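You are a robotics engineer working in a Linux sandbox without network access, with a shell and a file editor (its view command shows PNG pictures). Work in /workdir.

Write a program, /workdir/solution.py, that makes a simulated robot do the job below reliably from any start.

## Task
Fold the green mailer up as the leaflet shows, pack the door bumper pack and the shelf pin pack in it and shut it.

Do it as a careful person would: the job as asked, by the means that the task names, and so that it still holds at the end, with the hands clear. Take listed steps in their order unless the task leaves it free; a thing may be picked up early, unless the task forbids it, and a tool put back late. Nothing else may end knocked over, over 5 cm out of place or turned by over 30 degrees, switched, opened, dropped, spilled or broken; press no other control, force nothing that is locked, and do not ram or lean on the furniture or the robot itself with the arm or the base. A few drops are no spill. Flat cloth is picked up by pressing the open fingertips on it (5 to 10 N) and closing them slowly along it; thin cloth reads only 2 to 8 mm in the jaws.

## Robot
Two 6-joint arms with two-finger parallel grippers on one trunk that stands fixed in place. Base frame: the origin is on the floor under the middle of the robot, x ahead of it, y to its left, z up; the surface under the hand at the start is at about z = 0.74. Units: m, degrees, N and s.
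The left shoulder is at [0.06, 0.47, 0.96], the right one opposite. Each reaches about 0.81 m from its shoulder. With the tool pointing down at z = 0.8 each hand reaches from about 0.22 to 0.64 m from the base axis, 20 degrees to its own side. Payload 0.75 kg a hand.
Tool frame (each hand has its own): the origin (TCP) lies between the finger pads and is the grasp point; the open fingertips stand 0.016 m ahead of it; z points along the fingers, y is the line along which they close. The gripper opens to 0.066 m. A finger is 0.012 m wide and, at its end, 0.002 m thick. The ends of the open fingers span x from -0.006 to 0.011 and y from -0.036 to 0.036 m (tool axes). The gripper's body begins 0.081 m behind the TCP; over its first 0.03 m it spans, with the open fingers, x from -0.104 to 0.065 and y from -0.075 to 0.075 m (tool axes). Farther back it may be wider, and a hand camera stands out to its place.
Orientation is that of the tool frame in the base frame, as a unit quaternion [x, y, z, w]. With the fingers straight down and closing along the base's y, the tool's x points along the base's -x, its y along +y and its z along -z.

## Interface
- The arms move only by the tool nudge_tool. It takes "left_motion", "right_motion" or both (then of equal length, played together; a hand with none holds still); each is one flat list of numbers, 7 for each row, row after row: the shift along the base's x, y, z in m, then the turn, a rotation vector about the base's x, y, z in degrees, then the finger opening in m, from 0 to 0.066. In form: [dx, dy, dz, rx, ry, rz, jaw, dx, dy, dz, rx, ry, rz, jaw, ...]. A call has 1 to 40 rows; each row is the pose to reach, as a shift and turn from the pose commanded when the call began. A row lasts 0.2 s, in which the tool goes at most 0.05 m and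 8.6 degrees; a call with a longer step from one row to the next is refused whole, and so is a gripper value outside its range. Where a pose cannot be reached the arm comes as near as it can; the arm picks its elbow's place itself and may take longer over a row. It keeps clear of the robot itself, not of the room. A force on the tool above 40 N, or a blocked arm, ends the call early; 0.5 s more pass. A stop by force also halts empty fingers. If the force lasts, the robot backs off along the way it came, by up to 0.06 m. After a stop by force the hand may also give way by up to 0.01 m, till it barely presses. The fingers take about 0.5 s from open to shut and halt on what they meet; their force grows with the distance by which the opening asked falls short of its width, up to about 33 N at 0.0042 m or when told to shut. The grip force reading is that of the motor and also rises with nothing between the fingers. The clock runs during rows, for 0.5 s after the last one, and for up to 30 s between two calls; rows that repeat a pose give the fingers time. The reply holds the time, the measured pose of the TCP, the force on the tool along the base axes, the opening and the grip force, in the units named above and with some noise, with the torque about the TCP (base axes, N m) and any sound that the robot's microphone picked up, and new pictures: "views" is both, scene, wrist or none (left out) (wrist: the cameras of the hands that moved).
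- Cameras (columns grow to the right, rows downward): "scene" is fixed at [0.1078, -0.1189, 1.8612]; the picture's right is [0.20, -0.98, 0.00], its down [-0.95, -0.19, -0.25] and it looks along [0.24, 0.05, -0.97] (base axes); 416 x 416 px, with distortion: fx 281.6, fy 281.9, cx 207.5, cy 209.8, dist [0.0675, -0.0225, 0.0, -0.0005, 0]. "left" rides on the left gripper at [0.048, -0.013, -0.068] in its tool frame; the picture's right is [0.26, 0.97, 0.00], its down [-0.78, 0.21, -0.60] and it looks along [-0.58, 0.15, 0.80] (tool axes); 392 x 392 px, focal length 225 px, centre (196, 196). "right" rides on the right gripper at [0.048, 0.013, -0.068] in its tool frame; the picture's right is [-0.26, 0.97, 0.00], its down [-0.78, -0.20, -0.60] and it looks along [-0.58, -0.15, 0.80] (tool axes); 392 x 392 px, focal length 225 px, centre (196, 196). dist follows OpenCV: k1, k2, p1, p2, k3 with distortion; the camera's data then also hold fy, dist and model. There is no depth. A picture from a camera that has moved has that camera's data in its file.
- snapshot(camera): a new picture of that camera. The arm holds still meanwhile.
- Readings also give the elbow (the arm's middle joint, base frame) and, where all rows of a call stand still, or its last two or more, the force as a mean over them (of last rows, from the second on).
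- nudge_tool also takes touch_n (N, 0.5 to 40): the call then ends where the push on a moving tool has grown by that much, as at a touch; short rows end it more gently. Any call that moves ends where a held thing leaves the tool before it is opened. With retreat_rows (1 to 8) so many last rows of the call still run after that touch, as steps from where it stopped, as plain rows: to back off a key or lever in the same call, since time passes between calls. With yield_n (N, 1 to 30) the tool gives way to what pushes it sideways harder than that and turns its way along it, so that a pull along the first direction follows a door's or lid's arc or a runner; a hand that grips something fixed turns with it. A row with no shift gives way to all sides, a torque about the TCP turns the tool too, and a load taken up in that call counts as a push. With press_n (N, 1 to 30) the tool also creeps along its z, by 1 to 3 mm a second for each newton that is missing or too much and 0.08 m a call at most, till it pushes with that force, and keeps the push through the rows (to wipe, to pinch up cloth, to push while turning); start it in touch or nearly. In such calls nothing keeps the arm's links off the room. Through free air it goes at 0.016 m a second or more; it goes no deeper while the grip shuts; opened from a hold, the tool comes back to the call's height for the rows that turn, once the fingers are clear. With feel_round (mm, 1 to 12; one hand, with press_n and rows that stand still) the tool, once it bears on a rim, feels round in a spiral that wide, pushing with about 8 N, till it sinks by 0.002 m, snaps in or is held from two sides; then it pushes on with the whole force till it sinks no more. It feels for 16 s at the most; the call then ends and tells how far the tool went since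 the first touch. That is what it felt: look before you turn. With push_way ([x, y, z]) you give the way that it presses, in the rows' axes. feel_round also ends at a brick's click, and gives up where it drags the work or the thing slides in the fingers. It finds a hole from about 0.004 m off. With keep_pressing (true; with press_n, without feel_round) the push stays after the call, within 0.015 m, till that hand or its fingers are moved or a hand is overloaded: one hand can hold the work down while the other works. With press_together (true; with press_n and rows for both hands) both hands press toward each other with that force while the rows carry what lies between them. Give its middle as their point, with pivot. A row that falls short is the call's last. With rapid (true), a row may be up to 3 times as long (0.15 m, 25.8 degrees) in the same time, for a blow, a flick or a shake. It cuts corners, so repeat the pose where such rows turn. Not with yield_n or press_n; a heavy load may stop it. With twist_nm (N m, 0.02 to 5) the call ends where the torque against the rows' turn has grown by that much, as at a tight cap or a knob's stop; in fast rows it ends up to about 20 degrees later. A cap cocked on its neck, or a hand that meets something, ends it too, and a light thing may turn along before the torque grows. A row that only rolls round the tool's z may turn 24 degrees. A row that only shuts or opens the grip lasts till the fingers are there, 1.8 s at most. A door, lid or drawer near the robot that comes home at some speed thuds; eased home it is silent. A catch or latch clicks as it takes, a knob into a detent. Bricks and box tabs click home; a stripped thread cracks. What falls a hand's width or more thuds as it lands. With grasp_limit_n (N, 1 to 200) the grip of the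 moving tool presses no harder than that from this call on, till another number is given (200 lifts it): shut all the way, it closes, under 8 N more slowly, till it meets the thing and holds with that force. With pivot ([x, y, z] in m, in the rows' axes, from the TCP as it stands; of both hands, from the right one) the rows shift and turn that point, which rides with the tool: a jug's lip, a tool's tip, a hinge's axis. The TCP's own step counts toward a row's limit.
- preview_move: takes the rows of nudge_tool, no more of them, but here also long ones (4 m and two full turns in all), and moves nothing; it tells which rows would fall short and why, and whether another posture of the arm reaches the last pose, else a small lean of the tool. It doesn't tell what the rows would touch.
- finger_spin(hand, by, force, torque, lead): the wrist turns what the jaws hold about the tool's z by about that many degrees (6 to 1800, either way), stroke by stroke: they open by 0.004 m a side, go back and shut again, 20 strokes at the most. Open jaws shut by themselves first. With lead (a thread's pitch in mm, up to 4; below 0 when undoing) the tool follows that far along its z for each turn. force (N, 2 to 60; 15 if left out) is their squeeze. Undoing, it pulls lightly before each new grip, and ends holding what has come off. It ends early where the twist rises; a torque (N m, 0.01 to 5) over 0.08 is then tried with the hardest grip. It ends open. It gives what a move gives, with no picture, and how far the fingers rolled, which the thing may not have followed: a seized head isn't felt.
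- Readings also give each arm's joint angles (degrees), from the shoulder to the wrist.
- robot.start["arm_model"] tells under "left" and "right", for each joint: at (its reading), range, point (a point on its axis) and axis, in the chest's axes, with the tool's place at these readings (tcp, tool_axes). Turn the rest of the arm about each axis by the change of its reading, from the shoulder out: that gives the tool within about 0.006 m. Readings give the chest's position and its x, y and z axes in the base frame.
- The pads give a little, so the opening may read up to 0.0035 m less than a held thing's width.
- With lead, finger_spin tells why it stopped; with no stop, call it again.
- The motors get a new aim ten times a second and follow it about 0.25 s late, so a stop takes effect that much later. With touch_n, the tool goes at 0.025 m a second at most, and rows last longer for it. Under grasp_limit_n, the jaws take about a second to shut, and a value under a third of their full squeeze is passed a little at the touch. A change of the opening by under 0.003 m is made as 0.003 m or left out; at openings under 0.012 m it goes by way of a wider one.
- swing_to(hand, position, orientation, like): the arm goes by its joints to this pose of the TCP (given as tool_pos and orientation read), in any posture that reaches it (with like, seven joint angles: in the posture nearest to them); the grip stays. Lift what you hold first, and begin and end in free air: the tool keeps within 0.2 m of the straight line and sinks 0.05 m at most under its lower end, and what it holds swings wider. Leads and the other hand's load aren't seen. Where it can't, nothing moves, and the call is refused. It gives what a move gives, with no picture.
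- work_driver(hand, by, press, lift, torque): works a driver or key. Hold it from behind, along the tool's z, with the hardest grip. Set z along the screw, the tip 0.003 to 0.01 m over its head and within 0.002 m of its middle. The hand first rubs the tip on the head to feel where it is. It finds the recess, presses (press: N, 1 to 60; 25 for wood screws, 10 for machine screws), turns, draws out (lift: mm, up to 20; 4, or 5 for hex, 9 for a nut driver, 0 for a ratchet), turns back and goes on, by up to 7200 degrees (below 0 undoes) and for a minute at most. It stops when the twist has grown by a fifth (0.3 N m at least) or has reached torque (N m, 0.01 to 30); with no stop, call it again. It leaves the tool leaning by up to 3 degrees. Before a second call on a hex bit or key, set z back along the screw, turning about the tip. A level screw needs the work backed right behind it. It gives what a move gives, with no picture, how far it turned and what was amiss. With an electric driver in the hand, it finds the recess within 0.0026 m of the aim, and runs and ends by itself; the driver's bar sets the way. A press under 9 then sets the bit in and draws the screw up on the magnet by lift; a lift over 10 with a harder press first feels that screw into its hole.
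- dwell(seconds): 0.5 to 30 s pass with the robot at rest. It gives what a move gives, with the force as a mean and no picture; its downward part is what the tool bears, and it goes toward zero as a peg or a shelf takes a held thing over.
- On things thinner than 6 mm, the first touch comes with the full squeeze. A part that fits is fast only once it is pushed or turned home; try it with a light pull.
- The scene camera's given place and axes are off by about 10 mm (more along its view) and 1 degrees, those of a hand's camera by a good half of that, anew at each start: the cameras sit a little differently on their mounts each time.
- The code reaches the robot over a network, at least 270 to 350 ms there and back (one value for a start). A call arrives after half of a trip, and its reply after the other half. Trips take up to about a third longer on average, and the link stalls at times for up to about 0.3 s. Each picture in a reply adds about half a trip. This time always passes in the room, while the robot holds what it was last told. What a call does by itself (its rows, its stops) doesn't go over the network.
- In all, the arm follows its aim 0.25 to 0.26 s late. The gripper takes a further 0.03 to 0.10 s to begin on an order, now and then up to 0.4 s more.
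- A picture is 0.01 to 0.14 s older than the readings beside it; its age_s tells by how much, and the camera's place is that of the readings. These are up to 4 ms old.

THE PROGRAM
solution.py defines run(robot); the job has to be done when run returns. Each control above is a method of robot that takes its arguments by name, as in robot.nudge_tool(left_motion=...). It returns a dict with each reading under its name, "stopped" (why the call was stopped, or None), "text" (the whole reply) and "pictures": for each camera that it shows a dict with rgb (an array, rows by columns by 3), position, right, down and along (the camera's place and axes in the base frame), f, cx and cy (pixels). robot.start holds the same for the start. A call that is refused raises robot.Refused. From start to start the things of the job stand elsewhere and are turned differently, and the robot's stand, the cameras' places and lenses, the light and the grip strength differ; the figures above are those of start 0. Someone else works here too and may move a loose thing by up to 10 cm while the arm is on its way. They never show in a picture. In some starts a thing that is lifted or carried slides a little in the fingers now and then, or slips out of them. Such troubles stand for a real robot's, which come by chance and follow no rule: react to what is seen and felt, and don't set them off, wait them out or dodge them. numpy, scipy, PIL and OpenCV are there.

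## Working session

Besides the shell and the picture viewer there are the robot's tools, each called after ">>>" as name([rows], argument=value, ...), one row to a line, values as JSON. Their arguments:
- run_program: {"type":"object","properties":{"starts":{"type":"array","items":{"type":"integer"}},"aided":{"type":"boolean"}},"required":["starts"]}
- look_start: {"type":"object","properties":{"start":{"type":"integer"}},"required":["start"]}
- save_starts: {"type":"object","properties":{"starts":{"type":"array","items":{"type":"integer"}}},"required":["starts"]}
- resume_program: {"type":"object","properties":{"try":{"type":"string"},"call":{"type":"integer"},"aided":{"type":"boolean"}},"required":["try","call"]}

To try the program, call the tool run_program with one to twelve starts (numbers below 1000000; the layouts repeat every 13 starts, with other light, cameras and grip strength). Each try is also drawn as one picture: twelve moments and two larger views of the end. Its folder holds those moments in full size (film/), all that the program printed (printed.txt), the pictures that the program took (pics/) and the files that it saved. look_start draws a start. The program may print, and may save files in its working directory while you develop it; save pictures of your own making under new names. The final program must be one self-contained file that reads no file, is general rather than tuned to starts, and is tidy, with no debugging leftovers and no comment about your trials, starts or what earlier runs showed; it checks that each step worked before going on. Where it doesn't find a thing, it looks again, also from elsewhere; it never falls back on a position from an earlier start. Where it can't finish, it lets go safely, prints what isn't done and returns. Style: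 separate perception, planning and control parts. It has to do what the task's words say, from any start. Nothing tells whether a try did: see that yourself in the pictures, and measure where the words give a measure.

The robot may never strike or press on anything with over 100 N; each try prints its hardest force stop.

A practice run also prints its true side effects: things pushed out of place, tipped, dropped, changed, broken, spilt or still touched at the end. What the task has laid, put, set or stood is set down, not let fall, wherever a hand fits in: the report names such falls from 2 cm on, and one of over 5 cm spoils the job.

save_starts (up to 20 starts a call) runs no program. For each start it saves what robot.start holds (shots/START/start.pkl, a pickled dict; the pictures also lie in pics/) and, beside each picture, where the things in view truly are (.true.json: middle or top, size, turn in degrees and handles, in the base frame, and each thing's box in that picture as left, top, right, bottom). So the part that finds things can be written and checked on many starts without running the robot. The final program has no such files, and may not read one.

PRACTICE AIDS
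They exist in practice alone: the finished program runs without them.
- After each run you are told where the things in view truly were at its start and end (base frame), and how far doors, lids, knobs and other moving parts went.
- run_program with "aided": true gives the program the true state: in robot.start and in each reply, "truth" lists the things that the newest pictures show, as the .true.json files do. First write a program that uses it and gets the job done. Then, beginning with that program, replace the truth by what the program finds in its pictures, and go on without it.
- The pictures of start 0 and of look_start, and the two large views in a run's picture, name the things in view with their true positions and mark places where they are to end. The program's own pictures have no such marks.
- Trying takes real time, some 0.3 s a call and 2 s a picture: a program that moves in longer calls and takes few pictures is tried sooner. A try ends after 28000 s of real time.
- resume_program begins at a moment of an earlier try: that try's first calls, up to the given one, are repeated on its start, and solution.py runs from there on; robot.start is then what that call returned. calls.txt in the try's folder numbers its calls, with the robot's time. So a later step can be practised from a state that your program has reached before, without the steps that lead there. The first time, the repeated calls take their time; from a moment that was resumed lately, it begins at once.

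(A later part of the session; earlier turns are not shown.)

```bash
cd /workdir; cat src/e_plan.py src/f_ctl.py
```

```text
# ======================================================================= planning

class Goal:
    """A point on a hand's way. What is left out stays as it was; `push` is the force to exert."""

    def __init__(self, tip=None, axes=None, jaw=None, push=None):
        self.tip, self.axes, self.jaw, self.push = tip, axes, jaw, push

    def shifted(self, shift):
        return Goal(self.tip + shift, self.axes, self.jaw, self.push)


WALL_PLACE, LID_PLACE, BOX_PLACE = (412.0, 85.0, -78.0), (335.0, 35.0, -90.0), (362.0, 10.0, -90.0)
PACK_OF = {'left': 'shelf pin pack', 'right': 'door bumper pack'}
PARKING = {'left': (340.0, 450.0), 'right': (360.0, -375.0)}
DOWN = tool_axes(-Z, -X)
SURVEY = {
    'left': [(66, 4, 122, -52, 51, -31), (57, 6, 117, 15, 40, 42), (42, 5, 126, 72, 27, 18), (11, 21, 144, 114, 77, 1),
             (19, 49, 65, 65, 75, 110), (26, 50, 64, 48, 108, -18), (29, 55, 43, 18, 108, -58)],
    'right': [(81, 19, 113, -80, 61, -35), (31, 47, 65, 70, 72, 93), (24, 30, 113, 104, 61, 58), (53, 0, 126, 75, 24, 37),
              (54, 19, 116, 49, 27, 16), (35, 52, 64, 57, 90, 21), (38, 54, 35, 13, 107, -68)]}
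FRONT_HOLD, LID_HOLD, CRANK_HOLD = (-21, 28, -0.73, 0.27, -14), (30, 187, 0.35, -0.4, -100), (-14, 7, 0.09, -0.37, 54)
FLAP_HOLD = (200, -15, 0.4, 0, -90)
EAR_CAMERA, EAR_PUSH = {'front': -30, 'back': -50}, {'front': 147, 'back': 150}
ASIDE = {'left': (-45, -4, -0.05, -0.02, 86), 'right': (42, -1, 0.14, -0.07, 86)}
LOCK_HOLD = {'left': (-28, 15, -0.28, -0.33, 50), 'right': (30, 12, 0.22, -0.36, 126)}
CATCH_LEAN, SCOOP_LEAN, SCOOP_FORCE, HOLD_FORCE, STIFFNESS = 10.0, 24.0, 11.0, 26.0, 0.035
CRANK = [(0, 0, 45, 0), (20, 3, 35, 5), (45, 5, 10, 12), (65, 0, -5, 15), (80, -12, -5, 18), (95, -22, -5, 20),
         (108, -30, 0, 22), (118, -36, 0, 24)]


def between(stages, count):
    """Rows of numbers that run evenly through the stages, `count` rows to each."""
    stages = np.array(stages, float)
    return [a + share * (b - a) for a, b in zip(stages, stages[1:]) for share in np.arange(1, count + 1) / count]


def leaning(toward, lean, camera_side):
    """Fingers down, with the wrist leaning that way."""
    return tool_axes(-Z * cosd(lean) - toward * sind(lean), camera_side)


def by_finger(point, axes, jaw, side, push=None):
    """The goal that puts the tip of the finger on that side at the point."""
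    return Goal(point - jaw / 2 * axes[:, 1] * np.sign(axes[:, 1] @ side), axes, jaw, push)


def outward(hand):
    return -SIDE[hand] * Y


def viewing(hand, target, toward, distance, camera_side=-X):
    """The open hand's camera looks at the target from that direction, past the fingertips."""
    ray = unit([-0.31, -0.08 * SIDE[hand], 0.95])
    axes = tool_axes(-toward, camera_side) @ tool_axes(ray, X).T
    return Goal(target + distance * unit(toward) - axes @ [48, 13 * SIDE[hand], -84], axes, OPEN, 0 * Z)


def overview(mailer, hand):
    return viewing(hand, mailer.at(45 * SIDE[hand], 0, 30), Z + 0.42 * outward(hand) - 0.25 * X, 360)


def drag_route(mailer, place):
    """Places of the mailer on its way: sideways first, so that the lid stays away from the table's back."""
    stages = [(mailer.x, mailer.y, place[2] + wrap(mailer.yaw - place[2])), (min(mailer.x, place[0]), *place[1:]), place]
    if np.hypot(mailer.x - place[0], mailer.y - place[1]) < 40:
        del stages[1]
    return [mailer] + [mailer.placed(*stage) for stage in between(stages, 6)]


def drag_way(route, hand):
    """Shut fingers ride on the flat outer side wall, where they stay best within reach."""
    spots = [[mailer.at(120 * SIDE[hand], back, CARD) for mailer in route] for back in (0, 15, -15, 30, -30, 45, -45)
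             if abs(back) < 40 or route[0]['front'] < 30]
    best = min(spots, key=lambda way: max(45, *(abs(spot[0] - 365) for spot in way)))
    axes = leaning(outward(hand), 22, -X - 0.85 * outward(hand) * (route[0]['back'] > 30))
    return [Goal(spot, axes, 0) for spot in best]


def pack_grasps(pack, hand):
    """Both ways to take a pack by its long sides, the easier one first."""
    long_side = about(Z, pack.yaw) @ X
    long_side = long_side * np.sign(long_side @ (0.6 * outward(hand) - X) + 1e-9)
    return [Goal(pack.foot + 4 * Z, tool_axes(-Z, way * long_side), OPEN) for way in (1, -1)]


def holding(mailer, right, back, lean_right, lean_back, camera):
    """Shut fingers on the base; the camera is turned by that angle from the right toward the back."""
    return Goal(mailer.at(right, back, CARD), tool_axes(-mailer.way(lean_right, lean_back, 1),
                                                        mailer.way(cosd(camera), sind(camera))), 0)


def crease_moment(name, angle):
    """What it takes, in N mm, to bend a fresh crease so far."""
    return STIFFNESS * PANELS[name].width * np.sign(angle) * min(abs(angle), 0.43 * abs(angle) + 7)


class Scoop:
    """Raises the edge of a flap that lies on the table, so that the open hand's outer finger gets under it."""

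    def __init__(self, mailer, name, along, camera_side):
        self.name, self.along, self.camera_side = name, along, camera_side
        self.length, flat = PANELS[name].outline[:, 0].max(), mailer.folded(dict.fromkeys(CREASES, 0))
        self.flap, self.edge = flat.frame(name), mailer.frame(name).at(self.length, along)
        self.gap = self.edge[2] - TABLE - CARD / 2

    def at(self, frame, beyond=0.0, off=-1.0, push=None, lean=SCOOP_LEAN, jaw=OPEN):
        """The fingertip so far beyond the edge of the flap, as it stands in that frame."""
        return by_finger(frame.at(self.length + beyond, self.along, off),
                         leaning(self.flap.out, lean, self.camera_side), jaw, self.flap.out, push)

    def start(self):
        return self.at(self.flap, 4, lean=CATCH_LEAN)

    def engage(self):
        """Slides over the table up to the edge, and presses against it."""
        return [self.at(self.flap, -1, push=-SCOOP_FORCE * self.flap.out - 3 * Z, lean=CATCH_LEAN)] + [Goal()] * 6

    def lift(self):
        """Friction carries the edge up, quickly lest it creep off, till the crease takes a set; the finger lets go."""
        way = [self.at(self.flap.bent(angle), -1, push=-SCOOP_FORCE * self.flap.out + Z * angle / 25, lean=CATCH_LEAN + angle / 4)
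               for angle in (0, 3, 10, 20, 31, 42, 45, 45, 45)]
        return way + [self.at(self.flap.bent(40), 8, push=0 * Z), self.start().shifted(20 * Z)]

    def under(self, lean):
        """Down to the table, and in under the raised edge."""
        return [self.at(self.flap, beyond, off, push, lean) for beyond, off, push in (
            (6, 8, 0 * Z), (4, 0, -Z), (-3, 0, -Z - 2 * self.flap.out))]

    def bending(self, frame, angle, depth, lean=SCOOP_LEAN, jaw=OPEN):
        """So deep under the flap, with the force that bends its crease so far."""
        return self.at(frame, -depth, -2, crease_moment(self.name, angle) / (self.length - depth) * frame.normal, lean, jaw)


def wing_pinch(mailer, hand, back, lid, wing, tilt, depth=13.0, off=0.0, jaw=None, push=None):
    """Fingers on a lid wing, pointing at its crease, with the mailer folded so."""
    frame = mailer.folded({'back': back, 'lid': lid, hand + ' wing': wing}).frame(hand + ' wing')
    return Goal(frame.at(depth, 198, off), tool_axes(frame.way(-cosd(tilt), -sind(tilt)), -frame.along), jaw, push)


def crank(mailer, hand, back, lid, wing, tilt):
    """The pinch on the wing, with the force that bends both creases and one that holds the base down."""
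    force = (crease_moment('back', back) - crease_moment('lid', lid)) / PANELS['back'].outline[:, 0].max()
    push = mailer.frame('back', back).way(-np.interp(back, [30, 65, 85, 118, 135, 155], [0, 5, 14, 16, 10, 5.5]), 0, force)
    return wing_pinch(mailer, hand, back, lid, wing, tilt, push=push + 0.1 * SIDE[hand] * min(push[2], 0) * mailer.right)


def wing_entry(mailer, hand):
    """With one finger under the wing of the flat lid, the hand shuts on it."""
    return [wing_pinch(mailer, hand, *CRANK[0], off=max(jaw / 2 - 3, 0), jaw=jaw, push=0 * Z)
            for jaw in (66, 66, 58, 48, 36, 24, 12, 0, 0, 0)]


def ear_push(mailer, hand, wall, angle, share):
    """Shut fingers behind an ear at that angle, with that share of the force that bends it so far."""
    name, end, side = '%s %s ear' % (hand, wall), 1 if wall == 'back' else -1, SIDE[hand]
    ear = mailer.frame(name, angle)
    up = mailer.way(side * np.interp(angle, [45, 150], [1.2, 0.8]), -end * np.interp(angle, [110, 155], [0, 0.22]), 1)
    return Goal(ear.at(47, 80 * end, -5), tool_axes(-up, mailer.way(side * cosd(EAR_CAMERA[wall]), sind(EAR_CAMERA[wall]))), 0,
                share * crease_moment(name, max(angle, 20)) / 47 * ear.normal)


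def ear_way(mailer, hand, wall, top):
    """Comes from outside, gets behind an ear and pushes it round to that angle."""
    first = min(mailer['%s %s ear' % (hand, wall)], 60) - 24
    way = [ear_push(mailer, hand, wall, angle, np.clip((angle - first - 24) / 30, 0, 1)) for angle in np.r_[first:top:9, top]]
    return [way[0].shifted(mailer.way(SIDE[hand] * 45 * (first < 0)))] + way


def ear_press(mailer, hand, wall, angle, force):
    """Shut fingers on an ear's top edge, with the ear's wall at that angle."""
    ear = mailer.folded({wall: angle}).frame('%s %s ear' % (hand, wall))
    return Goal(ear.at(28, 123 if wall == 'back' else -123), leaning(outward(hand), 8, -outward(hand)), 0, -force * Z)


def side_folded(mailer, hand, outer, over):
    """The mailer with one outer side wall up so far and its inner wall turned `over` from it."""
    return mailer.folded({hand + ' outer': outer, hand + ' top': over / 2, hand + ' inner': over / 2})


def straddle(mailer, hand, outer, over, radius, lean, jaw=None):
    """One fingertip on the inner side wall's outer face; the other, unless `jaw` is given, on the outer wall's."""
    folded = side_folded(mailer, hand, outer, over)
    point, wall = folded.frame(hand + ' inner').at(radius, 0, -CARD / 2), folded.frame(hand + ' outer')
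    out = SIDE[hand] * mailer.right
    axes = about(mailer.right, 7) @ leaning(out, lean, -mailer.back)
    if jaw is None:
        jaw = (CARD / 2 + (point - wall.origin) @ wall.normal) / abs(axes[:, 1] @ wall.normal)
    return by_finger(point, axes, jaw, -out, -np.interp(outer + over, [140, 180, 225, 240], [0, 3, 3, 0]) * Z)
# ======================================================================= control

class Servo:
    """Aims one soft arm: learns its joints' friction, its sag and the offset of its command."""

    GIVE = np.radians([0.58, 0.225, 0.19, 0.68, 0.42, 3.0]) / 1000

    def __init__(self, hand, reply):
        self.hand, self.calibration = hand, Calibration(hand)
        self.model = np.r_[np.radians([0.17, 0.72, 0.43, 0.25, 0.2, 0.2]), np.ones(6), np.zeros(6)]
        self.doubt = np.diag(np.r_[np.radians([0.05, 0.15, 0.1, 0.08, 0.05, 0.05]), np.full(6, 0.2),
                                   np.zeros(6)] ** 2)
        self.jaw = OPEN
        self.read(reply)
        self.restart()

    def read(self, reply):
        self.q = read_joints(reply, self.hand)
        self.force = np.array(reply[self.hand + '_wrist_force'])
        self.opening = 1000 * reply[self.hand + '_opening']

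    def restart(self):
        """Starts afresh from the readings, with the command known only roughly."""
        self.aim, self.way, self.push = self.q, np.zeros(6), np.zeros(3)
        self.command = forward(self.hand, self.q - weight_sag(self.hand, self.q))
        self.model[12:] = self.doubt[12:] = self.doubt[:, 12:] = 0
        self.doubt[12:, 12:] = np.diag(np.r_[8, 8, 10, np.radians([1.5] * 3)] ** 2)

    def now(self):
        return self.calibration.tip(self.q)

    def aimed(self):
        return self.calibration.tip(self.aim)

    def miss(self):
        return self.now()[0] - self.aimed()[0]

    def _drift(self, q, way):
        """Linear map from the model to how far the joints come to rest off their command."""
        tcp, axes = forward(self.hand, q)
        slope = jacobian(self.hand, q, tcp)
        slope[3:] = axes.T @ slope[3:]
        return np.c_[-np.diag(way), np.diag(weight_sag(self.hand, q)), np.linalg.inv(slope)]

    def row(self, q, way, push):
        """The command that brings the joints to q, moving that way and pushing so."""
        tcp, axes = forward(self.hand, q)
        load = self.GIVE * (push @ jacobian(self.hand, q, tcp + TCP_TO_TIP * axes[:, 2])[:3])
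        tcp, axes = forward(self.hand, q + load - self._drift(q, way)[:, :12] @ self.model[:12])
        return tcp - self.model[12:15], axes @ turn(-self.model[15:])

    def rows(self, path):
        """Commands for a path of (joints, jaw, push). Each joint's friction is made up for, but not while the hand
        pushes on the spot: there the joints would creep on."""
        way, mark, last, rows = self.way, self.aim, self.aim, []
        for q, jaw, push in path:
            moves = np.abs(q - mark) > np.radians(0.04)
            way, mark = np.where(moves, np.sign(q - mark), way), np.where(moves, q, mark)
            if push.any() and np.abs(q - last).max() < 1e-5:
                way = np.zeros(6)
            rows.append((self.row(q, way, push), q, way, jaw, push))
            last = q
        return rows

    def at_ease(self):
        """A row that stays in place with nothing added for friction, so that the arm does not creep on."""
        return self.row(self.aim, np.zeros(6), self.push), self.aim, np.zeros(6), self.jaw, self.push

    def learn(self, before):
        """Kalman update after a move through free air."""
        travel = np.abs(self.q - before)
        self.doubt[12:, 12:] += np.diag(np.r_[[1.0] * 3, np.radians([0.3] * 3)] ** 2) * min(travel.sum(), 1)
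        slope = self._drift(self.q, self.way)
        noise = np.radians([0.11, 0.12, 0.15, 0.3, 0.15, 0.3]) + self.model[:6] * (travel < np.radians(0.08))
        gain = self.doubt @ slope.T @ np.linalg.inv(slope @ self.doubt @ slope.T + np.diag(noise ** 2))
        self.model = self.model + gain @ (self.q - self.aim)
        self.doubt = self.doubt - gain @ slope @ self.doubt
        self.aim = self.q


class Hands:
    """Moves both hands along ways of goals."""

    def __init__(self, robot):
        self.robot, self.reply = robot, robot.start
        self.servo = {hand: Servo(hand, robot.start) for hand in HANDS}

    def __getitem__(self, hand):
        return self.servo[hand]

    def path(self, hand, goals, step, by_joints):
        """Cuts a way into rows of (joints, jaw, push)."""
        servo = self.servo[hand]
        (tip, axes), q, jaw, push, path = servo.aimed(), servo.aim, servo.jaw, servo.push, []
        for goal in goals:
            end = tip if goal.tip is None else goal.tip
            end_axes = axes if goal.axes is None else goal.axes
            end_push = push if goal.push is None else np.asarray(goal.push, float)
            jaw = jaw if goal.jaw is None else goal.jaw
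            end_q, spin = servo.calibration.joints_for(end, end_axes), turn_between(axes, end_axes)
            if end_q is None:
                raise Trouble('the %s hand cannot reach %s' % (hand, np.round(end)))
            swing = np.abs(end_q - q) @ [1, 1, 1, 0.5, 1, 0.5] if by_joints else np.linalg.norm(spin)
            count = max(1, int(np.ceil(max(np.linalg.norm(end - tip) / step, np.degrees(swing) / 5,
                                           np.linalg.norm(end_push - push) / 4) - 1e-6)))
            for share in np.arange(1, count + 1) / count:
                between = q + share * (end_q - q) if by_joints else servo.calibration.joints_for(
                    tip + share * (end - tip), turn(share * spin) @ axes)
                if between is None:
                    raise Trouble('the %s hand cannot get to %s' % (hand, np.round(end)))
                path.append((between, jaw, push + share * (end_push - push)))
            tip, axes, q, push = end, end_axes, end_q, end_push
        return path

    def move(self, ways, step=5.0, free=False, by_joints=False, **options):
        """Plays the ways (hand: goals). Moves through free air end gently and are learnt from."""
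        paths = {hand: self.path(hand, goals, step, by_joints) for hand, goals in ways.items()}
        before = {hand: self.servo[hand].q for hand in paths}
        for hand, path in paths.items():
            if free:
                start, (end, jaw, push) = path[-2][0] if len(path) > 1 else self.servo[hand].aim, path[-1]
                path[-1:] = [(end + share * (start - end), jaw, push) for share in (0.45, 0.15, 0)]
        rows = {hand: self.servo[hand].rows(path) for hand, path in paths.items()}
        length = max(map(len, rows.values()))
        for first in range(0, length, 40):
            last = min(first + 40, length)
            self._play({hand: [part[min(i, len(part) - 1)] for i in range(first, last)]
                        for hand, part in rows.items()}, options if last == length else {})
        for hand in paths if free else ():
            self.servo[hand].learn(before[hand])
        return self.reply

    def reachable(self, hand, goals):
        return all(self.servo[hand].calibration.joints_for(goal.tip, goal.axes) is not None for goal in goals)

    def travel(self, goals):
        """By the joints, through free air, to one goal for each hand."""
        self.move({hand: [goal] for hand, goal in goals.items()}, 30, free=True, by_joints=True)

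    def withdraw(self, hands, way=60 * Z, **options):
        """Stops pushing and backs off."""
        self.move({hand: [Goal(push=0 * Z), Goal(self.servo[hand].aimed()[0] + way)] for hand in hands}, 20,
                  free=True, **options)

    def approach(self, goals, above=100.0, gap=6.0):
        """Comes down to just over the goals."""
        self.travel({hand: goal.shifted(above * Z) for hand, goal in goals.items()})
        for height, step in ((gap + 18, 25), (gap, 7)):
            self.move({hand: [goal.shifted(height * Z)] for hand, goal in goals.items()}, step, free=True)

    def press(self, goals, force, above=100.0):
        self.approach(goals, above)
        self.move({hand: [goal, Goal(push=-force * Z)] for hand, goal in goals.items()}, 4)

    def insist(self, hand, times=2):
        """Where the card resists more or less than was reckoned, moves the aim on by what the hand falls short."""
        servo = self.servo[hand]
        goal = servo.aimed()[0]
        for _ in range(times):
            self.move({hand: [Goal(servo.aimed()[0] + 0.8 * (goal - servo.now()[0]))] + [Goal()] * 5})

    def settle(self, hands):
        self._play({hand: [self.servo[hand].at_ease()] for hand in hands}, {})

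    def dwell(self, seconds):
        self.reply = self.robot.dwell(seconds=seconds)
        for servo in self.servo.values():
            servo.read(self.reply)

    def view(self, hand):
        return View(self.robot.snapshot(camera=hand)['pictures'][hand], hand, self.servo[hand].q)

    def calibrations(self):
        return {hand: servo.calibration for hand, servo in self.servo.items()}

    def _play(self, rows, options):
        motions = {}
        for hand, part in rows.items():
            tcp, axes = self.servo[hand].command
            motions[hand + '_motion'] = [float(value) for (end, end_axes), _, _, jaw, _ in part for value in np.r_[
                (end - tcp) / 1000, np.degrees(turn_between(axes, end_axes)), jaw / 1000]]
        self.reply = self.robot.nudge_tool(**motions, **options)
        for hand, part in rows.items():
            servo = self.servo[hand]
            servo.command, servo.aim, servo.way, servo.jaw, servo.push = part[-1]
        for servo in self.servo.values():
            servo.read(self.reply)
        if self.reply['stopped'] or 'out of reach' in self.reply['text']:
            for servo in self.servo.values():
                servo.restart()
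            raise Trouble('the move was cut short: %s' % (self.reply['stopped'] or 'out of reach'))
```

```bash
cd /workdir; cat src/g_job.py; cat dev/h.py
```

```text
# ======================================================================= the job

class Job:
    def __init__(self, robot):
        self.hands, self.mailer, self.packs = Hands(robot), None, {}

    def steps(self):
        return [('find the mailer', self.survey), ('clear the packs away', self.park_packs),
                ('bring the blank within reach', self.place_blank), ('fold the front wall', self.front_wall),
                ('fold the back wall', self.back_wall), ('fold the ears in', self.ears),
                ('fold the outer side walls', self.outer_walls), ('stand the walls upright', self.straighten),
                ('lock the right side wall', self.first_side),
                ('lock the left side wall', self.second_side)]

    # ------------------------------------------------------------------- looking

    def views_from(self, goals):
        self.hands.travel(goals)
        return [self.hands.view(hand) for hand in goals]

    def survey(self):
        """Looks at the flat blank from many sides, which also tells how arms and cameras truly stand."""
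        hands = self.hands
        views = self.views_from({hand: Goal(np.array([340, 40, 990]) + 240 * outward(hand), DOWN, OPEN) for hand in HANDS})
        for poses in zip(*(SURVEY[hand] for hand in HANDS)):
            views += self.views_from({hand: Goal(*hands[hand].calibration.tip(np.radians(q))) for hand, q in zip(HANDS, poses)})
        rough = find_blank(views, hands.calibrations())
        if rough is None:
            raise Trouble('the mailer is not to be seen')
        calibrations, self.mailer, self.scatter, _ = calibrate(views[2:], rough)
        for hand in HANDS:
            hands[hand].calibration = calibrations[hand]
        self.packs = {name: find_pack(name, views, calibrations) for name in Pack.SIZES}

    def look(self, *unknown, drift=4.0):
        """Both hands go up and see how the mailer lies."""
        views = self.views_from({hand: overview(self.mailer, hand) for hand in HANDS})
        self.mailer, _ = track(views, self.hands.calibrations(), self.mailer, unknown, drift)

    def glance(self, hand, *unknown):
        """A look with that hand's camera from where it is."""
        self.mailer, _ = track([self.hands.view(hand)], self.hands.calibrations(), self.mailer, unknown)

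    def seek_pack(self, hand):
        """Looks closely at the hand's pack; where it is not at its last place, searches that side of the table."""
        name = PACK_OF[hand]
        last = [self.packs[name].foot] if self.packs[name] else []
        for spot in last + [np.array([x, 0, TABLE]) + y * outward(hand) for y in (330, 460, 180) for x in (350, 520)]:
            pack = None
            for distance in (300,) * (not last or spot is not last[0]) + (210,):
                toward = Z + 0.25 * unit((SHOULDER[hand] - spot) * (1, 1, 0))
                pack = find_pack(name, self.views_from({hand: viewing(hand, spot, toward, distance)}), self.hands.calibrations())
                if pack is None:
                    break
                spot = pack.foot
            if pack:
                self.packs[name] = pack
                return pack
        raise Trouble('the %s is not to be seen' % name)

    # ------------------------------------------------------------------- the packs

    def pick_up(self, hand):
        """Takes the hand's pack by its long sides."""
        hands = self.hands
        for _ in range(4):
            pack = self.seek_pack(hand)
            grasp = next((goal for goal in pack_grasps(pack, hand) if hands.reachable(hand, [goal])), None)
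            if grasp is None:
                raise Trouble('the %s is out of reach' % pack.name)
            hands.approach({hand: grasp}, 70, 18)
            hands.move({hand: [grasp]}, 6, free=True)
            hands.move({hand: [Goal(jaw=0)] + [Goal()] * 5}, grasp_limit_n=10)
            if abs(hands[hand].opening - pack.size[1] + 1) < 4:
                return grasp
            hands.move({hand: [Goal(jaw=OPEN), Goal(), Goal()]})
            hands.withdraw([hand], 90 * Z)
        raise Trouble('the %s cannot be taken' % PACK_OF[hand])

    def park_packs(self):
        hands = self.hands
        self.look()
        for hand in HANDS:
            name, place = PACK_OF[hand], np.r_[PARKING[hand], TABLE]
            pack = self.packs[name] or self.seek_pack(hand)
            if ((pack.corners() - place) @ outward(hand)).min() > -65:
                continue
            grasp = self.pick_up(hand)
            hands.move({hand: [Goal(grasp.tip + 12 * Z), Goal(place + 16 * Z, DOWN)]}, 15)
            hands.move({hand: [Goal(place + 4 * Z), Goal(), Goal(jaw=OPEN), Goal(), Goal()]}, 5)
            hands.withdraw([hand], 120 * Z, grasp_limit_n=200)
            self.packs[name] = Pack(name, *PARKING[hand], 0)

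    # ------------------------------------------------------------------- folding

    def drag(self, place):
        """Slides the mailer to that place under two fingertips."""
        hands = self.hands
        for _ in range(4):
            mailer = self.mailer
            if np.hypot(mailer.x - place[0], mailer.y - place[1]) < 9 and abs(wrap(mailer.yaw - place[2])) < 3:
                return
            ways = {hand: drag_way(drag_route(mailer, place), hand) for hand in HANDS}
            hands.press({hand: way[0] for hand, way in ways.items()}, 8)
            hands.move(ways, 15)
            hands.move({hand: [way[-1].shifted(-hands[hand].miss() * (1, 1, 0))] for hand, way in ways.items()})
            hands.withdraw(HANDS, 100 * Z)
            self.mailer = mailer.placed(*place)
            self.look(drift=20)
        raise Trouble('the mailer does not slide into place')

    def place_blank(self):
        self.look()
        self.drag(WALL_PLACE)

    def scoop(self, hand, holder, *flap):
        """With the other hand holding the card in line, raises a flap's edge off the table."""
        hands = self.hands
        hands.press({OTHER[hand]: holding(self.mailer, *holder)}, HOLD_FORCE)
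        hands.approach({hand: Scoop(self.mailer, *flap).start()}, 90, 20)
        for _ in range(7):
            self.glance(hand, {flap[0]: (0, 10, 20)})
            scoop = Scoop(self.mailer, *flap)
            if scoop.gap > 7:
                return scoop
            hands.move({hand: [scoop.start().shifted(5 * Z)]}, 7, free=True)
            hands.move({hand: [scoop.start(), Goal(push=-3 * Z), Goal()]}, 2)
            hands.move({hand: scoop.engage(), OTHER[hand]: [Goal(push=6 * scoop.flap.out - HOLD_FORCE * Z)]}, 1.5)
            hands.move({hand: scoop.lift()}, 14)
            hands.move({OTHER[hand]: [Goal(push=-HOLD_FORCE * Z)]})
            self.mailer = self.mailer.folded({flap[0]: 15})
        raise Trouble('the %s does not come off the table' % flap[0])

    def front_wall(self):
        hands = self.hands
        scoop = self.scoop('right', FRONT_HOLD, 'front', 30, self.mailer.right)
        way = [scoop.bending(scoop.flap.bent(angle), angle, min(angle / 2.5, 16), jaw=np.interp(angle, [70, 110], [OPEN, 32]))
               for angle in range(10, 153, 7)]
        hands.move({'right': scoop.under(SCOOP_LEAN) + way}, 7)
        hands.insist('right')
        hands.dwell(5)
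        self.note('held', 'right')
        hands.move({'right': [Goal(way[-4].tip), Goal(way[12].tip, push=0 * Z), Goal(way[12].tip + 12 * scoop.flap.out)]}, 10)
        hands.withdraw(HANDS, 80 * Z)
        self.mailer = self.mailer.folded({'front': 88, 'left front ear': -26, 'right front ear': -26})
        self.look({'front': range(0, 100, 10)})

    def back_wall(self):
        hands = self.hands
        self.drag(LID_PLACE)
        scoop = self.scoop('left', LID_HOLD, 'left wing', 198, -self.mailer.back)
        hands.move({'left': scoop.under(40) + [scoop.bending(scoop.flap.bent(8), 20, 14, 45)] + wing_entry(self.mailer, 'left')}, 6)
        self.note('pinched', 'left')
        hands.withdraw(['right'], 30 * Z)
        hands.press({'right': holding(self.mailer, *CRANK_HOLD)}, HOLD_FORCE, 75)
        mailer = self.mailer
        hands.move({'left': [crank(mailer, 'left', *row) for row in between(CRANK, 5)]}, 8)
        self.note('118', 'left', ('left', 'right'))
        hands.withdraw(['right'], mailer.way(30, -20, 110))
        hands.press({'right': holding(mailer, *FLAP_HOLD)}, HOLD_FORCE)
        hands.move({'left': [crank(mailer, 'left', *row) for row in between([CRANK[-1], (153, -64, 0, 24)], 9)]}, 8)
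        hands.dwell(3)
        self.note('153', 'left', ('left', 'right'))
        hands.insist('left', 1)
        hands.dwell(4)
        self.note('held', 'left', ('left', 'right'))
        rest = (88, -38, 0, 20)
        hands.move({'left': [wing_pinch(mailer, 'left', *row, push=share * hands['left'].push)
                             for *row, share in between([(153, -64, 0, 24, 1), (125, -51, 0, 24, 0.6), (*rest, 0)], 7)]}, 10)
        hands.move({'left': [Goal(jaw=40), Goal(), Goal(), wing_pinch(mailer, 'left', *rest, depth=85)]}, 15)
        hands.withdraw(HANDS, 80 * Z)
        self.mailer = mailer.folded({'back': 88, 'lid': -38, 'left wing': 3, 'left back ear': -38, 'right back ear': -38})
        self.look({'back': range(0, 100, 10), 'lid': range(-45, 20, 15)}, drift=10)

    def ears(self):
        hands = self.hands
        self.drag(BOX_PLACE)
        for hand in HANDS:
            hands.press({OTHER[hand]: holding(self.mailer, *ASIDE[OTHER[hand]])}, HOLD_FORCE)
            for wall in ('back', 'front'):
                way = ear_way(self.mailer, hand, wall, EAR_PUSH[wall])
                hands.approach({hand: way[0]}, 90)
                hands.move({hand: way}, 9)
                hands.dwell(6)
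                self.note('held', hand, (hand, OTHER[hand]))
                hands.move({hand: [ear_push(self.mailer, hand, wall, *row) for row in between([(EAR_PUSH[wall], 1), (88, 0), (60, 0)], 4)]}, 15)
                hands.withdraw([hand], self.mailer.way(SIDE[hand] * 20, 0, 70))
                self.mailer = self.mailer.folded({'%s %s ear' % (hand, wall): 90})
            hands.withdraw([OTHER[hand]], 90 * Z)
            self.look(*({'%s %s ear' % (hand, wall): range(0, 120, 12)} for wall in ('front', 'back')))

    def outer_walls(self):
        hands = self.hands
        for hand in HANDS:
            scoop = self.scoop(hand, LOCK_HOLD[OTHER[hand]], hand + ' inner', 8, -self.mailer.back)
            way = [scoop.bending(side_folded(self.mailer, hand, outer, over).frame(hand + ' inner'), over / 2, depth, lean)
                   for outer, over, depth, lean in between([(0, 0, 4, 36), (8, 12, 20, 36), (30, 24, 20, 30), (55, 40, 20, 24), (78, 56, 20, 24)], 5)]
            hands.move({hand: scoop.under(36) + way}, 9)
            hands.dwell(3)
            self.note('held', hand, (hand, OTHER[hand]))
            hands.move({hand: [Goal(way[-4].tip), Goal(way[11].tip, push=0 * Z), Goal(way[10].tip + 25 * scoop.flap.out)]}, 15)
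            hands.withdraw(HANDS, 100 * Z)
            self.mailer = side_folded(self.mailer, hand, 42, 24)
            self.look({hand + ' outer': range(0, 70, 10), hand + ' inner': range(-10, 50, 15)})

    def straighten(self):
        """Presses an ear of the front wall and one of the back wall down, until both walls have settled upright."""
        hands, mailer, walls = self.hands, self.mailer, {'right': 'front', 'left': 'back'}
        hands.approach({hand: ear_press(mailer, hand, wall, mailer[wall], 0) for hand, wall in walls.items()}, 80, 5)
        hands.move({hand: [ear_press(mailer, hand, wall, *row) for row in between([(mailer[wall], 0), (mailer[wall], 3), (93, 6)], 6)]
                    for hand, wall in walls.items()}, 4)
        hands.dwell(7)
        self.note('held', 'left', HANDS)
        hands.withdraw(HANDS, 80 * Z)
        self.mailer = mailer.folded({'front': 90, 'back': 90})
        self.look()

    def lock_side(self, hand):
        hands = self.hands
        outer, over = self.mailer[hand + ' outer'], self.mailer[hand + ' top'] + self.mailer[hand + ' inner']
        hands.approach({hand: straddle(self.mailer, hand, outer - 6, over - 6, 48, 28, 56)}, 70, 10)
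        self.glance(hand)
        mailer = self.mailer
        hands.move({hand: [straddle(mailer, hand, *row) for row in
                           between([(outer - 6, over - 6, 48, 28, 56), (76, 60, 48, 28, 56), (86, 92, 47, 28, 62)], 7)]}, 8)
        way = [straddle(mailer, hand, *row) for row in between([(86, 92, 47, 28), (86, 105, 45, 22), (87, 148, 48, 2)], 10)]
        hands.move({hand: way}, 8)
        self.note('over', hand, (hand, OTHER[hand]))
        shut = straddle(mailer, hand, 90, 180, 40, 0, 8)
        shut.tip[2] = hands[hand].now()[0][2] + 1
        hands.move({hand: [Goal(way[-1].tip + share * (shut.tip - way[-1].tip), shut.axes, way[-1].jaw + share * (8 - way[-1].jaw), 0 * Z)
                           for share in np.linspace(0.2, 1, 5)] + [Goal(jaw=0)] + [Goal()] * 4}, 8)
        self.note('shut', hand, (hand, OTHER[hand]))
        hands.move({hand: [Goal(push=-22 * Z), Goal(shut.tip - 4 * Z)] + [Goal()] * 6}, grasp_limit_n=9)
        self.note('pulled', hand, (hand, OTHER[hand]))
        hands.move({hand: [Goal(push=0 * Z), Goal(jaw=26), Goal(), Goal()]}, grasp_limit_n=200)
        hands.withdraw([hand], 90 * Z)
        hands.withdraw([OTHER[hand]], 90 * Z)
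        self.mailer = mailer.folded({hand + ' outer': 90, hand + ' top': 81, hand + ' inner': 99})
        self.look()

    def first_side(self):
        self.hands.press({'left': holding(self.mailer, *LOCK_HOLD['left'])}, HOLD_FORCE)
        self.lock_side('right')

    def second_side(self):
        self.hands.press({'right': holding(self.mailer, *LOCK_HOLD['right'])}, HOLD_FORCE)
        self.lock_side('left')

# ---- development harness
import pickle as _pk, builtins as _bi, traceback as _tb, base64 as _b64, zlib as _zl
np.set_printoptions(precision=1, suppress=True, linewidth=200)
TN = lambda n: n + ' wall' if n.split()[-1] in ('front', 'back', 'outer', 'inner') else n.replace('tuck', 'tuck flap').replace('top', 'wall top').replace('wing', 'lid wing')
AB = lambda n: ''.join(w[0] for w in n.split()) if ' ' in n else n
_out, _log, _T, _ck = [], [], {}, {}
def print(*a, **k): _out.append(' '.join(str(x) for x in a))
def _truth(r): return {t['name'].replace('green mailer ', ''): t for t in r.get('truth') or []}
def _fmt(m, names=CREASES): return '@%.0f %.0f %.1f ' % (m.x, m.y, m.yaw) + ' '.join(('%s=%.1f' if n.split()[-1] in ('top', 'inner', 'outer') and m[n] > 60 else '%s=%.0f') % (AB(n), m[n]) for n in names if abs(m[n]) > 1.5)
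class _Spy:
    def __init__(s, robot):
        s._r = robot; s.start = robot.start; s.Refused = robot.Refused; s.n = 0; s.dry = getattr(robot, 'dry', None) is True; s.fresh = {}
        _log.append(('start', {}, robot.start, 0)); _T.update(_truth(robot.start))
    def __getattr__(s, n):
        f = getattr(s._r, n)
        def g(**kw):
            if n != 'snapshot' and '_job' in globals() and not s.dry: _ck['c%d' % s.n] = _pk.dumps(_save(_job))
            r = f(**kw); s.n += 1; _log.append((n, kw, r, s.n)); T = _truth(r); _T.update(T); s.fresh.update(T)
            for w in ('click', 'thud', 'crack', 'tear', 'snap', 'crunch'):
                if n != 'snapshot' and w in r.get('text', ''): i = r['text'].index(w); print('   sound', s.n, r['text'][max(i - 25, 0):i + 30].replace('\n', ' ')); break
            return r
        return g
def _true_mailer(m, T):
    if 'green mailer' not in _T: return m
    t = _T['green mailer']; m = m.placed(1e3 * t['centre'][0], 1e3 * t['centre'][1], t['yaw']).folded({n: T[TN(n)]['now'] for n in CREASES if TN(n) in T})
    ks = [n for n in ('front', 'back', 'left outer', 'right outer') if TN(n) in T]
    if ks: m = m.placed(*least_squares(lambda p: np.r_[np.concatenate([m.placed(*p).frame(n).origin[:2] - 1e3 * np.array(T[TN(n)]['pivot'][:2]) for n in ks]), p[0] - m.x, p[1] - m.y, p[2] - m.yaw], [m.x, m.y, m.yaw]).x)
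    a, b = getattr(_job, 'gauge', ((0, 0, 0), (0, 0, 0))); p = about(Z, b[2] - a[2])[:2, :2] @ (m.x - a[0], m.y - a[1])
    return m.placed(p[0] + b[0], p[1] + b[1], m.yaw + b[2] - a[2])
def _note(s, tag, hand=None, cams=None):
    r = s.hands.robot
    if r.dry: return
    r.fresh = {}
    for c in cams or ([hand] if hand else ['scene']): r.snapshot(camera=c)
    m = _true_mailer(s.mailer, r.fresh) if _T else s.mailer; M = np.array([m.right, m.back, Z]); tilt = r.fresh.get('green mailer', {}).get('tilt')
    print(r.n, tag, _fmt(m, [n for n in CREASES if TN(n) in r.fresh]), 'TILT%d' % tilt if tilt else '', *([] if hand is None else ['| miss', M @ s.hands[hand].miss(), 'F', M @ s.hands[hand].force, 'op %.1f' % s.hands[hand].opening]))
Job.note = _note
_track = track; _looks = []
def track(views, cals, mailer, *a, **k):
    r = _job.hands.robot
    if r.dry: return mailer, dict.fromkeys(CREASES, 1.0)
    _looks.append(dict(n=r.n, nv=len(views), m=(mailer.x, mailer.y, mailer.yaw, mailer.angles), a=a, k=k, cal={h: c.values for h, c in cals.items()}, q=[v.q for v in views]))
    if _T:
        t = _true_mailer(mailer, _T); _looks[-1]['true'] = (t.x, t.y, t.yaw, t.angles)
    if TRUE_EYES and _T:
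        print(r.n, 'TRUE', _fmt(t)); return t, dict.fromkeys(CREASES, 1.0)
    m, d = _track(views, cals, mailer, *a, **k)
    if _T: print(r.n, 'SEEN', _fmt(m), '| err %.1f %.1f %.1f' % (m.x - t.x, m.y - t.y, m.yaw - t.yaw), ' '.join('%s%+.0f' % (AB(n), m[n] - t[n]) for n in CREASES if abs(m[n] - t[n]) > (1.5 if n in ('front', 'back') else 3.5)))
    else: print(r.n, 'SEEN', _fmt(m))
    return m, d
def _save(j):
    S = {h: {**j.hands[h].__dict__, 'calibration': j.hands[h].calibration.values} for h in HANDS}; m = j.mailer
    return dict(n=j.hands.robot.n, S=S, m=m and (m.x, m.y, m.yaw, m.angles), P={k: p and (*p.foot[:2], p.yaw, p.foot[2]) for k, p in j.packs.items()}, T=dict(_T),
                X={k: v for k, v in j.__dict__.items() if k not in ('hands', 'mailer', 'packs')})
def _load(j, c):
    for h in HANDS: j.hands[h].__dict__.update(c['S'][h]); j.hands[h].calibration = Calibration(h, c['S'][h]['calibration'])
    j.mailer = c['m'] and Mailer(*c['m']); j.packs = {k: p and Pack(k, *p) for k, p in c['P'].items()}; j.hands.robot.n = c['n']; _T.update(c['T']); j.__dict__.update(c['X'])
def run(robot):
    global _job
    spy = _Spy(robot); c = CHECKPOINT and _pk.loads(_zl.decompress(_b64.b64decode(CHECKPOINT)))
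    if c and 'left_tool_pos' not in spy.start:
        spy.start = dict(spy.start)
        for h in HANDS: spy.start.update({h + '_joint angles': np.insert(np.degrees(c['S'][h]['q']), 2, 0), h + '_tool_pos': forward(h, c['S'][h]['q'])[0] / 1e3, h + '_wrist_force': [0, 0, 0], h + '_opening': 0})
    try:
        j = _job = Job(spy)
        if c: _load(j, c)
        if spy.dry: robot.attach(j)
        steps = j.steps(); i = FIRST
        for i, (name, step) in list(enumerate(steps))[FIRST:LAST + 1]:
            _ck[i] = _pk.dumps(_save(j)); print('== step', i, name, 'call', spy.n, 't %.0f' % j.hands.reply.get('time', 0))
            step()
            if i == 0 and _T and not spy.dry: t = _true_mailer(j.mailer, _truth(spy.start)); j.gauge = (t.x, t.y, t.yaw), (j.mailer.x, j.mailer.y, j.mailer.yaw)
            if i == 0 and not spy.dry: print('cal', *[j.hands[h].calibration.values for h in HANDS], 'scatter', j.scatter, _fmt(j.mailer), [(p.foot[:2], round(p.yaw)) for p in j.packs.values() if p])
        _ck[i + 1] = _pk.dumps(_save(j)); print('== end call', spy.n, 't %.0f' % j.hands.reply.get('time', 0))
    except BaseException:
        t = _tb.format_exc(); print(t[-700:]); _bi.print(t[-300:])
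    finally:
        if not spy.dry:
            _pk.dump(_log, open('log.pkl', 'wb')); _pk.dump(_ck, open('ck.pkl', 'wb')); _pk.dump(_looks, open('looks.pkl', 'wb')); open('out.txt', 'w').write('\n'.join(_out) + '\n')
```

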